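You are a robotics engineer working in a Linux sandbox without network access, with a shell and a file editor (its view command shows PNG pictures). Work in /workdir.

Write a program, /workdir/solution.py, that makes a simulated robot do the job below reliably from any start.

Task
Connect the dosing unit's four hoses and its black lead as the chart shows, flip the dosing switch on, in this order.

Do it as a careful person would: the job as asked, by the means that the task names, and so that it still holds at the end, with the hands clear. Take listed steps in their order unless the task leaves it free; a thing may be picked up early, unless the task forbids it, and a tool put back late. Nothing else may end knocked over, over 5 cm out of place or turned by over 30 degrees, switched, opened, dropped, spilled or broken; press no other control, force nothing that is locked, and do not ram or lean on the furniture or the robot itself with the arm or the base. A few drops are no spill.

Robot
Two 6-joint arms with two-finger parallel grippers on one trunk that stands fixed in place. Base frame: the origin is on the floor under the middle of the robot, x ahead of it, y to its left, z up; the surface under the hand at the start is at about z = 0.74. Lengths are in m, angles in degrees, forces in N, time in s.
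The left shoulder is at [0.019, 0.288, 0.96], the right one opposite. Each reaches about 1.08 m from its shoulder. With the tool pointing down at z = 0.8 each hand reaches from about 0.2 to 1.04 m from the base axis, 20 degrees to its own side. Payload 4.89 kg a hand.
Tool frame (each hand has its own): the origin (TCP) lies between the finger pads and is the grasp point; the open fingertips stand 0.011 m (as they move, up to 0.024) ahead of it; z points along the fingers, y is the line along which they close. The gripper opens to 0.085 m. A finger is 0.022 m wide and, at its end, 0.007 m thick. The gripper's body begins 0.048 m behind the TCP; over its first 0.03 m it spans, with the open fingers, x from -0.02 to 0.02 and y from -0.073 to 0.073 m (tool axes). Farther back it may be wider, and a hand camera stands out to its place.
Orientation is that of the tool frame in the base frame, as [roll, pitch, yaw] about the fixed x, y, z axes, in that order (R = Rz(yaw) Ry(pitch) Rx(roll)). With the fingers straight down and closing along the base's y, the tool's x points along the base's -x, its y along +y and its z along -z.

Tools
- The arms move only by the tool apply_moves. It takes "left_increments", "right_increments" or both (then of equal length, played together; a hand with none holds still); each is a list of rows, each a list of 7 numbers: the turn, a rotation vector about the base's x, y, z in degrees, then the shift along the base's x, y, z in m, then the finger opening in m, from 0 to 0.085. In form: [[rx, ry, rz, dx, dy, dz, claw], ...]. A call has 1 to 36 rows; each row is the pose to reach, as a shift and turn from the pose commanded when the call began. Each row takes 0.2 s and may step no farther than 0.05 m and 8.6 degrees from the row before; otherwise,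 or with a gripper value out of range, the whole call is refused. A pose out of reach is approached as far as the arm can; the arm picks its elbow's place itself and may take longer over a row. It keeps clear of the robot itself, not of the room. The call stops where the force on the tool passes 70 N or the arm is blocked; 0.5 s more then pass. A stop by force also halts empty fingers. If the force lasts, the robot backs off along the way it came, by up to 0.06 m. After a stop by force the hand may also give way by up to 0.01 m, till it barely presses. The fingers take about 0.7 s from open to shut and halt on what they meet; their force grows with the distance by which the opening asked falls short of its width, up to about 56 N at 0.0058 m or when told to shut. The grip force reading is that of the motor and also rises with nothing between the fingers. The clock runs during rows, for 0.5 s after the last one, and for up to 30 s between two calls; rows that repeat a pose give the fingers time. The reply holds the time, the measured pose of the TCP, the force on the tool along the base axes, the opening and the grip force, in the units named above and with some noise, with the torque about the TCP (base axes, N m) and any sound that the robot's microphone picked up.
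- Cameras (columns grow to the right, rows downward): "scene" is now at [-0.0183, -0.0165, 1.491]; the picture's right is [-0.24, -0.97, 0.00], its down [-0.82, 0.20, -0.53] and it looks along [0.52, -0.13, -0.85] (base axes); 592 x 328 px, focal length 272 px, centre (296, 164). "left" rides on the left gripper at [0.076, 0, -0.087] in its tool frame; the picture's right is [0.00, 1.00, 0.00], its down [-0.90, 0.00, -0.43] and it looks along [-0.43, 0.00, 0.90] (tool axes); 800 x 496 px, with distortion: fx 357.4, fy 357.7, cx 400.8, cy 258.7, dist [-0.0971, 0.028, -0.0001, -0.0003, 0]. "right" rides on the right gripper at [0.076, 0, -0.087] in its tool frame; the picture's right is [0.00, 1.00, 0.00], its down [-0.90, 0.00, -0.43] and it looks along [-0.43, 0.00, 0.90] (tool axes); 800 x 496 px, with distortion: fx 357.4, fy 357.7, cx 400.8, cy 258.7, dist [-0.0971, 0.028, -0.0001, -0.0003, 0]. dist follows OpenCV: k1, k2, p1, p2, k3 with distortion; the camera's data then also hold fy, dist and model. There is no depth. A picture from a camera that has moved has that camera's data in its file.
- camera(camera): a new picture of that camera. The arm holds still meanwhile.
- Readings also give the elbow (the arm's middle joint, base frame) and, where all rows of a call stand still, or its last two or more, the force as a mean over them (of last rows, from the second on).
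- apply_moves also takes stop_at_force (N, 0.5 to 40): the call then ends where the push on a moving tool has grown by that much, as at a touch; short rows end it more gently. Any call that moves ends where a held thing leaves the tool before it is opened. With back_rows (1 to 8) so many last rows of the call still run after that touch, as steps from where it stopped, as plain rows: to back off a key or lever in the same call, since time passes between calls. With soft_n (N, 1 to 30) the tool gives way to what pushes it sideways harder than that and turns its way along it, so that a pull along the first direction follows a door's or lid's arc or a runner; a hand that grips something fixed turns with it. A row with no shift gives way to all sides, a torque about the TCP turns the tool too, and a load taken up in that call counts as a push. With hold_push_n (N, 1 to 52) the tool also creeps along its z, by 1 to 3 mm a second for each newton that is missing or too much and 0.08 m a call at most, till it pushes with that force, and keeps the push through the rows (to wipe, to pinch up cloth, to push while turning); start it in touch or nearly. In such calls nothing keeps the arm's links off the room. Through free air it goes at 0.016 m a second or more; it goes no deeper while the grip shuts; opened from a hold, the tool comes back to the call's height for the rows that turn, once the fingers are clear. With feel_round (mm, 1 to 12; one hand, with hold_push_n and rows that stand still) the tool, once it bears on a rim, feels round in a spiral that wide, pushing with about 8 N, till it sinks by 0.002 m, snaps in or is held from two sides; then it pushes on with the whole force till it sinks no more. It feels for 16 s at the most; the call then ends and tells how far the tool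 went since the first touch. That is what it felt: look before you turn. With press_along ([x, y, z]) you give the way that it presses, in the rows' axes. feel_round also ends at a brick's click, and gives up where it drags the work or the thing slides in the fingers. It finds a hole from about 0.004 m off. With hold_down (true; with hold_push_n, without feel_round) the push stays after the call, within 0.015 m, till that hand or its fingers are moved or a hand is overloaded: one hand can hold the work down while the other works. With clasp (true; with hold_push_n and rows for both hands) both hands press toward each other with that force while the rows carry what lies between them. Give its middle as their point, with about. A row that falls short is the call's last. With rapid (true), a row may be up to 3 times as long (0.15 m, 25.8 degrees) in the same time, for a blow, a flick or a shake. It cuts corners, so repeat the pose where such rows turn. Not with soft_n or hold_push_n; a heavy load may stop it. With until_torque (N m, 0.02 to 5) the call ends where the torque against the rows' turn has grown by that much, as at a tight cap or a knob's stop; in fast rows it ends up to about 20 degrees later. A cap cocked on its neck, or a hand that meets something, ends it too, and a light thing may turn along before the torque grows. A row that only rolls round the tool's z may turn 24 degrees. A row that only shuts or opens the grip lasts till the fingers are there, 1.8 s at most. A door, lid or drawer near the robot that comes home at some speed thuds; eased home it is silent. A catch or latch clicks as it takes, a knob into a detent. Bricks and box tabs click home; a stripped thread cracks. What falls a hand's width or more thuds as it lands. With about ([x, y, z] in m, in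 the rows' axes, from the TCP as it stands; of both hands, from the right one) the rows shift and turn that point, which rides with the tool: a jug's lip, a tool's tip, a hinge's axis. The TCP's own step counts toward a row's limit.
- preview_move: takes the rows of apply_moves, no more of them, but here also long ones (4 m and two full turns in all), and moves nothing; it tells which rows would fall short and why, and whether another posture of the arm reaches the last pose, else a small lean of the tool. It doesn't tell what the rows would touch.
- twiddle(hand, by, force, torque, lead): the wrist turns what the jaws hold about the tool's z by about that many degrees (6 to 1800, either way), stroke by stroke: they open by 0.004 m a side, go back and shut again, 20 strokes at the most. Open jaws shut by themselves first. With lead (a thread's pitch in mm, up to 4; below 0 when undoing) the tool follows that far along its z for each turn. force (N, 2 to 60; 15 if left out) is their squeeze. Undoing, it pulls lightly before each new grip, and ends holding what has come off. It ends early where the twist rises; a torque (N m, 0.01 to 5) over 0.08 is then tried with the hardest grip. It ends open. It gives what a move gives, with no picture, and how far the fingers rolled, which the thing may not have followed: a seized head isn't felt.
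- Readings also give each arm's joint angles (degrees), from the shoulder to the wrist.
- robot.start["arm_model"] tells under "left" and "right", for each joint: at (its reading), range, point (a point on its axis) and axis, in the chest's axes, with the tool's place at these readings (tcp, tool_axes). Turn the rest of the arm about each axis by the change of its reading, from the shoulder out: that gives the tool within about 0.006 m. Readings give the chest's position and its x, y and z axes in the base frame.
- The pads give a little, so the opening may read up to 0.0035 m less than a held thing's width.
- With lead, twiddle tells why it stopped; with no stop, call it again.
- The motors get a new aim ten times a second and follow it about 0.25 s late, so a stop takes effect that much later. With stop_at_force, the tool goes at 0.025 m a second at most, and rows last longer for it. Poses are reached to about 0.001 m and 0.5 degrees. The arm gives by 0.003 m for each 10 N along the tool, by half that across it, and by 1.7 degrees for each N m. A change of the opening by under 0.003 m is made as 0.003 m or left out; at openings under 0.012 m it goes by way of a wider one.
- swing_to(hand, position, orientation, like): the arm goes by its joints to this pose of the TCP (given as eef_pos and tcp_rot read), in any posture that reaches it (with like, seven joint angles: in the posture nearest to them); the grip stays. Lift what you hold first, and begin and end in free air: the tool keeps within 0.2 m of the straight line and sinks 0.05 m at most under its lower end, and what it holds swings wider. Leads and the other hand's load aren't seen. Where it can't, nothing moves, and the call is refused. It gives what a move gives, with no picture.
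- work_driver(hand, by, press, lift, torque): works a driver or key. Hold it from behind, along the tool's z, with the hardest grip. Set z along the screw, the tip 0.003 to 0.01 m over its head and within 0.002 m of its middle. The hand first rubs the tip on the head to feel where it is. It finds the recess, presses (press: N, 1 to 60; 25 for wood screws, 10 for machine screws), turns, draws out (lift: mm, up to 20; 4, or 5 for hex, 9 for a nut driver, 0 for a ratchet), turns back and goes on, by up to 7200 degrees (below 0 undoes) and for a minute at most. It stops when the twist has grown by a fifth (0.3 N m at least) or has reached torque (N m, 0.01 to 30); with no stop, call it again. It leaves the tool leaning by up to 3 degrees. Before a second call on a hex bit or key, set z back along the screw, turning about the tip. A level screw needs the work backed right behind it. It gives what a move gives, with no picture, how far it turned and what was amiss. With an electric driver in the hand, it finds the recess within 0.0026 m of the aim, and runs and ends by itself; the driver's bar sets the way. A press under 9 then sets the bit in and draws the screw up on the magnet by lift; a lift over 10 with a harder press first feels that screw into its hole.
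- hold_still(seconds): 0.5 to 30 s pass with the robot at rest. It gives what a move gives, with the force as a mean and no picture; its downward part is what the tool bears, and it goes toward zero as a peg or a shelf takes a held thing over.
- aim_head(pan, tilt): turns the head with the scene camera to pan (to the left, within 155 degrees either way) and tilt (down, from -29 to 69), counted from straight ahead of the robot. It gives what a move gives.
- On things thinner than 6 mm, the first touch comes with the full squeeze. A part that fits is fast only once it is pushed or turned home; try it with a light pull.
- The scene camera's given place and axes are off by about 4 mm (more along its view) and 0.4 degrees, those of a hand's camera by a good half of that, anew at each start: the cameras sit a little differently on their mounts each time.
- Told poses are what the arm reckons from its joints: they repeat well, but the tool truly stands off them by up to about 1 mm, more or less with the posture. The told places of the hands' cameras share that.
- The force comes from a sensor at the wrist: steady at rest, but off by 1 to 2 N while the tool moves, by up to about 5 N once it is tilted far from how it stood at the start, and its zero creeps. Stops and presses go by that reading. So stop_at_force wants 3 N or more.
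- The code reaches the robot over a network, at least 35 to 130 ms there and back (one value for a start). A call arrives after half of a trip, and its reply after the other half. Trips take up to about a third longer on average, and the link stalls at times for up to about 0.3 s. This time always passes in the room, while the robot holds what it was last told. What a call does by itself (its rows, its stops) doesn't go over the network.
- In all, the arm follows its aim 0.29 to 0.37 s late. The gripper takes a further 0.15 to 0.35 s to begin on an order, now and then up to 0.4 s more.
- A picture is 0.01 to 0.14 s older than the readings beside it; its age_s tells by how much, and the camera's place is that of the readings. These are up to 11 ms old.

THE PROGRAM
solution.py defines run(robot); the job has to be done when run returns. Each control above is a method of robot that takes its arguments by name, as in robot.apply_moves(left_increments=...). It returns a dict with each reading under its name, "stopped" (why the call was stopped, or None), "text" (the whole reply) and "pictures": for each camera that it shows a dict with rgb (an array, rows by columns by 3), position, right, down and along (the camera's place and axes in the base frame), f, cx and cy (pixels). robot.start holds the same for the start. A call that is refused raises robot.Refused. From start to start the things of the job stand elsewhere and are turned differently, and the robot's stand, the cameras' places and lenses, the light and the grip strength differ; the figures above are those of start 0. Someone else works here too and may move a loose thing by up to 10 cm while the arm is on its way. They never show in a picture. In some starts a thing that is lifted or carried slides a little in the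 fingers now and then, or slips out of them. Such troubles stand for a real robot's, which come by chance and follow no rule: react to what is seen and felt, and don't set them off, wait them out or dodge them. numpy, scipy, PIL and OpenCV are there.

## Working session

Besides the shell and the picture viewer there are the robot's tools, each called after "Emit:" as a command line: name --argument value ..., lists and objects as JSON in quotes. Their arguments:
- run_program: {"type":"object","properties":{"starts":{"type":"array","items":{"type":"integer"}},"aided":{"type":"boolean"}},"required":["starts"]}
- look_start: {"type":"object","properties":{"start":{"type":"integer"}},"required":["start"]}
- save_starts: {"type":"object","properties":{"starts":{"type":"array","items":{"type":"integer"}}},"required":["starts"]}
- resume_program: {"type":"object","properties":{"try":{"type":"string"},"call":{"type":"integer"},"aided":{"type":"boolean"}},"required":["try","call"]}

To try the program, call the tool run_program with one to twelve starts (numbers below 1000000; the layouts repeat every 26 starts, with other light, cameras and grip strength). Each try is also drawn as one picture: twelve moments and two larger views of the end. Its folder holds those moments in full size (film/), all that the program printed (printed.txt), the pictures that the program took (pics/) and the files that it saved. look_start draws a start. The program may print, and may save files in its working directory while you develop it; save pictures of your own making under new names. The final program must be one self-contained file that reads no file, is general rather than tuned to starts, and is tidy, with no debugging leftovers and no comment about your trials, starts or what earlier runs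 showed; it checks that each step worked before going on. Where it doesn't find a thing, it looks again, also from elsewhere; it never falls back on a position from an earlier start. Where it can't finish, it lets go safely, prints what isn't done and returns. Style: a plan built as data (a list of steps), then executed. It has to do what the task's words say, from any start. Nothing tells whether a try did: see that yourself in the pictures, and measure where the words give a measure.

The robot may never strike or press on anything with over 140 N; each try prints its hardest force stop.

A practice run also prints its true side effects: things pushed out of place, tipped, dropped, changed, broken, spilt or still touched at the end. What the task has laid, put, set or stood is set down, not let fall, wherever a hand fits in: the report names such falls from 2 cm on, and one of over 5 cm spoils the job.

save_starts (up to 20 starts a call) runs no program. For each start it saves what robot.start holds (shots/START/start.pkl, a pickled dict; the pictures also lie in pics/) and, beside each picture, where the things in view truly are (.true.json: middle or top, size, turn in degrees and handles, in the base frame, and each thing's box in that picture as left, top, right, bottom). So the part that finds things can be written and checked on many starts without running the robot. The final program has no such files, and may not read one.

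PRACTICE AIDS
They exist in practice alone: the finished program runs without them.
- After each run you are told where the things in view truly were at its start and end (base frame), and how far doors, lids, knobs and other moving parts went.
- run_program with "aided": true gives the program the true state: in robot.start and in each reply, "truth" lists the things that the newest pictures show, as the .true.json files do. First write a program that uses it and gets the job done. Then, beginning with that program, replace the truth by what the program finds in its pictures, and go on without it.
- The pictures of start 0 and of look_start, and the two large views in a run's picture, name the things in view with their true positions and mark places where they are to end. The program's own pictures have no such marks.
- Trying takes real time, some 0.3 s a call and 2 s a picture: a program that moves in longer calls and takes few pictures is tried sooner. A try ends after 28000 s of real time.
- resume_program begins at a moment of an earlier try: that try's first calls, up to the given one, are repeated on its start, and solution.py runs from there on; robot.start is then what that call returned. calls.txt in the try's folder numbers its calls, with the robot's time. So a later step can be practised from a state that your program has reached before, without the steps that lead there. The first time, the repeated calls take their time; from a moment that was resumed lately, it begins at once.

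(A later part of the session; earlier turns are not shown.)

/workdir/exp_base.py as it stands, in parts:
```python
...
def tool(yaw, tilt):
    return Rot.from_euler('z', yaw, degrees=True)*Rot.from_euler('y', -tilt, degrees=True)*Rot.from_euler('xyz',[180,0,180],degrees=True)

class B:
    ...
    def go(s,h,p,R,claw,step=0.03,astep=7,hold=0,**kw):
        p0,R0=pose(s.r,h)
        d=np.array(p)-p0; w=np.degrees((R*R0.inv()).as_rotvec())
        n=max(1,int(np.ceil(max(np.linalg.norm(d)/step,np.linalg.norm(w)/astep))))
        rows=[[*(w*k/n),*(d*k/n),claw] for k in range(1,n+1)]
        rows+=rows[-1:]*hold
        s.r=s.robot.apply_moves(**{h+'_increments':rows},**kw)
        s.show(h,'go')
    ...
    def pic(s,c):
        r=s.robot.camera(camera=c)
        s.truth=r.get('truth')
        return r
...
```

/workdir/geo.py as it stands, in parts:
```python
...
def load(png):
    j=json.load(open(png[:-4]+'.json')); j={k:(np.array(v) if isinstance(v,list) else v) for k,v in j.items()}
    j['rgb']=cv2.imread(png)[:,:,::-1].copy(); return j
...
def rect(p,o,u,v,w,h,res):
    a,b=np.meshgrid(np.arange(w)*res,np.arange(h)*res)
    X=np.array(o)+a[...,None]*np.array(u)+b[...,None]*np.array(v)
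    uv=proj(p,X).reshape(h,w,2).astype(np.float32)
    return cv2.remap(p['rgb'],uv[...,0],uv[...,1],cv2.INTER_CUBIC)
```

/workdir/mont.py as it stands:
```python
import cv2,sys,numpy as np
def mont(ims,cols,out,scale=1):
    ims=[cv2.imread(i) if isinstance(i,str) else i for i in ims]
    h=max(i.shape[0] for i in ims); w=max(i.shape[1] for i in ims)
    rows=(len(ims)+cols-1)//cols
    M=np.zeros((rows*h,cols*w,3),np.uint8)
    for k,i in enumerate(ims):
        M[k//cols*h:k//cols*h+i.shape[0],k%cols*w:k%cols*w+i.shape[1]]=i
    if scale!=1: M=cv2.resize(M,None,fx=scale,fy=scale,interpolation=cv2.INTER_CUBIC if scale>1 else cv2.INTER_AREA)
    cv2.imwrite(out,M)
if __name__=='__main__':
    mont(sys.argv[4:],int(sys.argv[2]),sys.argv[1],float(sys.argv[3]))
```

Emit:
run_program --starts '[0]'

```text
start 0: the program ran to its end; ended at 52 s after 39 calls; force stops 1, the hardest at 92 N; side effects: none; picture: runs/009_start0/film.png
truly, at the start (base frame, m): red hose middle [0.405, -0.058, 0.747]; red coupling middle [0.475, 0.158, 0.749], turned 153.0 degrees; red coupling middle [0.416, -0.286, 0.748], turned 12.0 degrees; blue hose middle [0.418, -0.037, 0.744]; blue coupling middle [0.408, 0.196, 0.748], turned -1.0 degrees; blue coupling middle [0.442, -0.27, 0.748], turned 11.0 degrees; red hose middle [0.313, 0.043, 0.744]; red coupling middle [0.321, 0.276, 0.748], turned -2.0 degrees; red coupling middle [0.306, -0.191, 0.748], turned 178.0 degrees; blue hose middle [0.362, -0.17, 0.744]; blue coupling middle [0.386, 0.063, 0.748], turned -2.0 degrees; blue coupling middle [0.332, -0.402, 0.748], turned 173.0 degrees; black lead middle [0.274, -0.067, 0.744]; black plug middle [0.258, 0.174, 0.748], turned -176.0 degrees; black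 plug middle [0.289, -0.308, 0.748], turned 4.0 degrees; dosing switch middle [0.566, -0.164, 0.857], turned to 0.0 degrees (shut 0.0, open 90.0)
truly, at the end (base frame, m): red hose middle [0.405, -0.058, 0.747]; red coupling middle [0.475, 0.158, 0.749], turned 153.0 degrees; red coupling middle [0.416, -0.286, 0.748], turned 12.0 degrees; blue hose middle [0.418, -0.037, 0.744]; blue coupling middle [0.408, 0.196, 0.748], turned -1.0 degrees; blue coupling middle [0.442, -0.27, 0.748], turned 11.0 degrees; red hose middle [0.313, 0.043, 0.744]; red coupling middle [0.321, 0.276, 0.748], turned -2.0 degrees; red coupling middle [0.306, -0.191, 0.748], turned 178.0 degrees; blue hose middle [0.362, -0.17, 0.744]; blue coupling middle [0.386, 0.063, 0.748], turned -2.0 degrees; black lead middle [0.274, -0.067, 0.744]; black plug middle [0.258, 0.174, 0.748], turned -176.0 degrees; black plug middle [0.289, -0.308, 0.748], turned 4.0 degrees; dosing switch middle [0.565, -0.163, 0.857], turned to 90.0 degrees (shut 0.0, open 90.0); rinse aid pack middle [0.564, 0.144, 0.822], turned -90.0 degrees
truly, parts that move: dosing switch turns from 0 (shut) to 90 (open) degrees: 0 at the start, 0 to 90 on the way, 90 at the end
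s far along as the tool got"]
rel 35.9 right [0.5644, -0.1639, 0.8769] [-179.8, 0.0, 180.0] F [-0.3, 0.5, 0.5] M [-0.07, -0.03, -0.01] w 0.03 0.0 None []
rel 37.5 right [0.5644, -0.1639, 0.8769] [-179.8, 0.0, 180.0] F [-1.0, 0.6, 0.5] M [-0.22, -0.49, -0.05] w 0.0119 55.3 None []
 38.4 right [0.5644, -0.164, 0.8769] [-179.8, 0.0, -172.3] F [1.3, 0.4, 0.1] M [-0.02, 0.13, -0.09] w 0.0119 55.1 None []
 39.4 right [0.5644, -0.164, 0.8769] [-179.8, 0.0, -164.1] F [0.3, 0.0, 0.2] M [0.15, -0.73, -0.05] w 0.0119 55.8 None []
 40.4 right [0.5644, -0.1641, 0.8769] [-179.8, 0.0, -156.1] F [0.3, 0.1, 0.0] M [0.22, -0.71, -0.05] w 0.0119 56.0 None []
 41.5 right [0.5645, -0.1642, 0.8769] [-179.8, 0.1, -148.2] F [-0.1, 0.4, 2.3] M [-0.37, 0.51, -0.04] w 0.0119 55.5 None []
 42.6 right [0.5645, -0.1643, 0.8769] [-179.8, 0.1, -140.1] F [-1.7, -1.2, -0.2] M [0.41, -0.55, -0.03] w 0.0119 55.6 None []
 43.5 right [0.5645, -0.1643, 0.8769] [-179.8, 0.1, -132.1] F [-1.3, -1.1, 0.2] M [0.44, -0.45, -0.01] w 0.0119 55.7 None []
 44.5 right [0.5646, -0.1644, 0.8769] [-179.8, 0.1, -124.1] F [-1.1, -1.3, 0.3] M [0.52, -0.37, -0.02] w 0.0119 55.7 None []
 45.5 right [0.5647, -0.1644, 0.8769] [-179.8, 0.1, -116.2] F [0.3, 0.4, 1.5] M [-0.56, 0.31, -0.05] w 0.0119 55.7 None []
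 46.4 right [0.5648, -0.1648, 0.8771] [-179.7, 0.2, -108.4] F [-1.0, -0.4, 1.0] M [-0.09, -0.28, -0.04] w 0.0119 55.9 None []
 47.4 right [0.5647, -0.1649, 0.877] [-179.3, 0.5, -100.4] F [-3.0, -2.4, 5.9] M [-0.31, 1.33, 0.05] w 0.0119 56.1 None []
 48.4 right [0.5648, -0.1649, 0.8776] [-179.5, 0.9, -97.9] F [0.9, -1.2, 1.3] M [0.42, -0.04, 0.05] w 0.0119 56.0 stopped in row 1 (right hand): the force on the tool passed its limit at 92 N (the readings are from after the stop); the commanded pose is now the measured one ['stops so far: 1, the hardest at 92 N', 'stopped in row 1 (right hand): the force on the tool passed its limit at 92 N (the readings are from after the stop); the commanded pose is now the measured one']
 49.5 right [0.5649, -0.165, 0.8776] [-179.5, 0.8, -90.1] F [-1.4, -0.5, 4.4] M [0.07, 0.12, -0.04] w 0.0119 55.2 None ['heard: click', 'stops so far: 1, the hardest at 92 N']
rel 50.9 right [0.5645, -0.1649, 0.877] [-179.0, 0.6, -90.1] F [-1.0, 0.1, -0.5] M [0.0, -0.02, -0.02] w 0.0297 0.0 None ['stops so far: 1, the hardest at 92 N']
rel 52.3 right [0.5643, -0.165, 0.9366] [-179.1, 0.5, -90.0] F [-0.4, 0.1, -0.1] M [0.0, -0.06, -0.01] w 0.0297 0.1 None ['stops so far: 1, the hardest at 92 N']
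```

```bash
cd /workdir; ls runs/009_start0/pics/*.png; grep -B2 "35.9" runs/009_start0/printed.txt | cut -c1-200; python3 -c "
from geo import *
from mont import mont
import glob
f=[x for x in sorted(glob.glob('runs/009_start0/pics/*.png')) if '000_' not in x]
ims=[]
for x in f[1:4]:
    im=rect(load(x),(0.57,-0.15,1.24),(-1,0,0),(0,0,-1),600,560,0.0005)[:,:,::-1].copy()
    for k in range(0,600,40): cv2.line(im,(k+20,0),(k+20,560),(0,255,0) if k==280 else (0,160,160),1); cv2.line(im,(0,k),(600,k),(0,255,0) if k==480 else (0,160,160),1)
    ims.append(im)
mont(ims,3,'v/a.png')
mont([f[0]]+f[4:],3,'v/b.png',0.75)
"
```

```text
runs/009_start0/pics/000_left.png
runs/009_start0/pics/000_right.png
runs/009_start0/pics/000_scene.png
runs/009_start0/pics/002_scene.png
runs/009_start0/pics/007_left.png
runs/009_start0/pics/010_left.png
runs/009_start0/pics/012_left.png
runs/009_start0/pics/016_left.png
runs/009_start0/pics/018_left.png
runs/009_start0/pics/021_left.png
runs/009_start0/pics/023_right.png
runs/009_start0/pics/026_right.png
runs/009_start0/pics/047_right.png
go 31.9 right [0.5644, -0.1644, 0.9] [-179.8, 0.0, 180.0] F [-0.1, 0.0, 0.1] M [0.0, -0.01, 0.01] w 0.03 0.1 None []
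go 34.9 right [0.5643, -0.164, 0.8748] [-179.9, 0.0, 180.0] F [-0.1, 0.4, 0.3] M [-0.02, -0.02, 0.0] w 0.03 0.1 stopped in row 11 (right hand): the force on the tool changed by as much as was asked; t
rel 35.9 right [0.5644, -0.1639, 0.8769] [-179.8, 0.0, 180.0] F [-0.3, 0.5, 0.5] M [-0.07, -0.03, -0.01] w 0.03 0.0 None []
```

View /workdir/v/a.png

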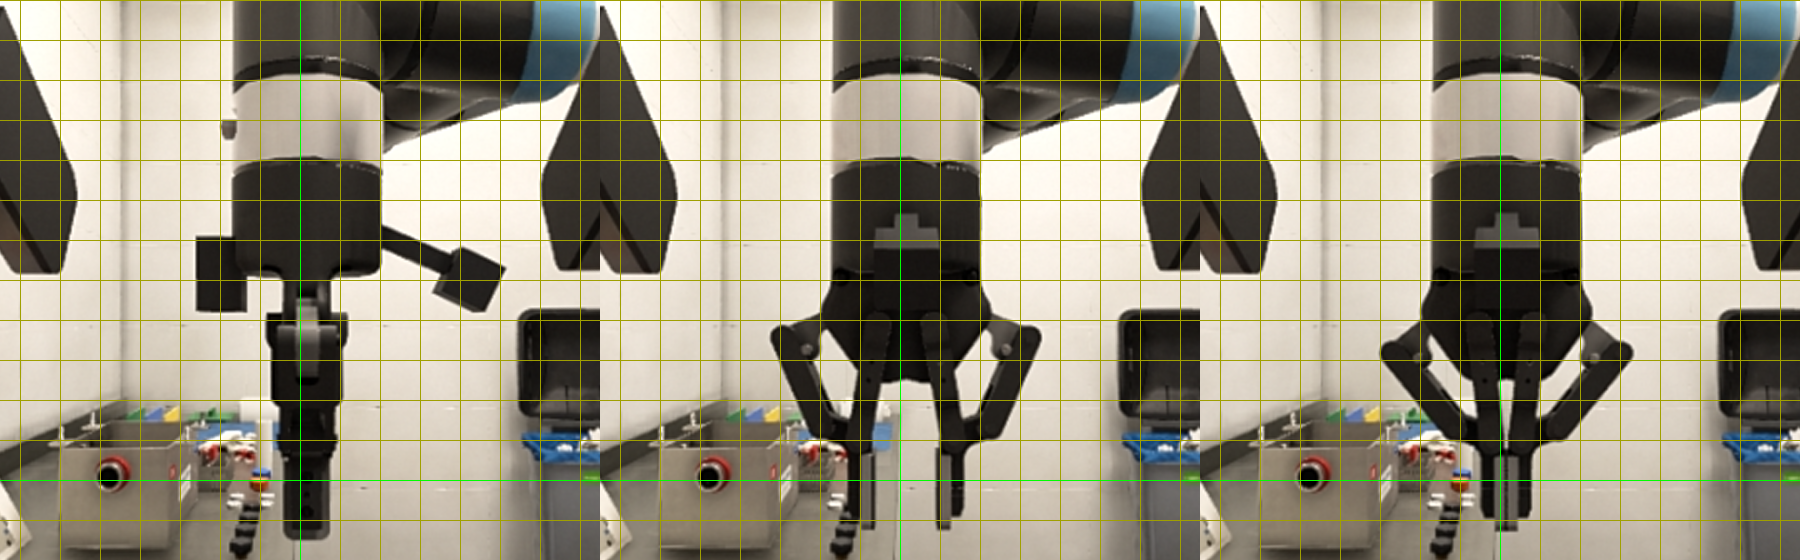

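View /workdir/v/b.png

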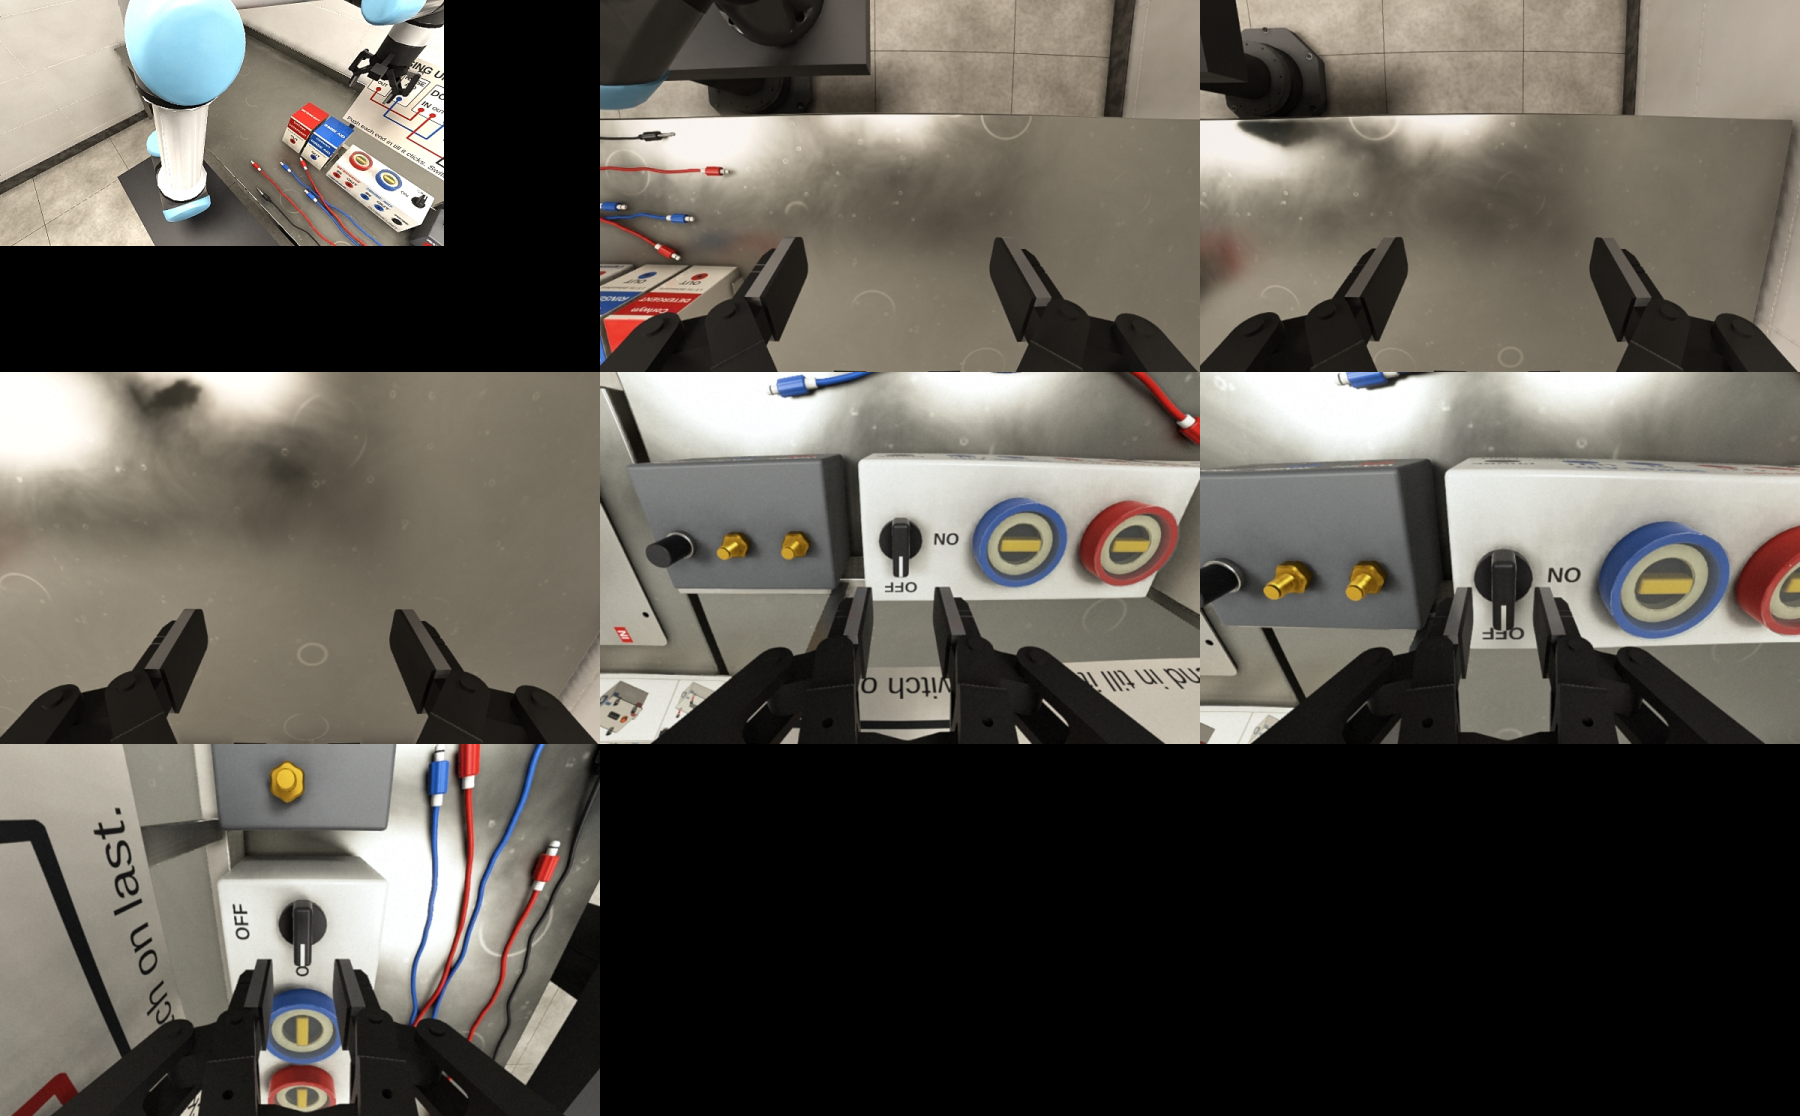

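```bash
cd /workdir; cat exp_base.py > solution.py; cat >> solution.py <<'E'
import json
def run(robot):
    b=B(robot)
    T=robot.start['truth']; json.dump(T,open('truth.json','w'))
    sw=[t['pivot'] for t in T if 'pivot' in t][0]; fx=sw[0]-0.061; y0=sw[1]
    b.go('right',[0.36,-0.25,1.03],tool(0,25),0.085,step=0.045)
    b.go('left',[0.36,0.12,1.03],tool(0,25),0.085,step=0.045)
    b.pic('left'); b.pic('right')
    b.go('right',[0.40,-0.45,1.05],tool(0,0),0.085,step=0.045)
    b.go('left',[fx-0.074,y0+0.12,1.03],tool(0,-12),0.085,step=0.045)
    b.pic('left')
    pl=[t for t in T if t['name']=='black plug']
    c=max(pl,key=lambda t:t['centre'][1])['centre']
    b.go('left',[c[0],c[1]-0.02,0.90],tool(90,23),0.03,step=0.045,astep=8.5)
    b.go('left',[c[0],c[1]-0.02,0.83],tool(90,23),0.03,step=0.045)
    b.pic('left')
    cp=[t for t in T if 'coupling' in t['name'] and t['centre'][0]<fx-0.09 and t['centre'][1]>y0+0.2]
    c=cp[(len(cp)//2)%len(cp)]['centre']
    b.go('left',[c[0],c[1]-0.01,0.83],tool(90,23),0.03,step=0.045)
    b.pic('left')
E
```

```text
(no output)
```

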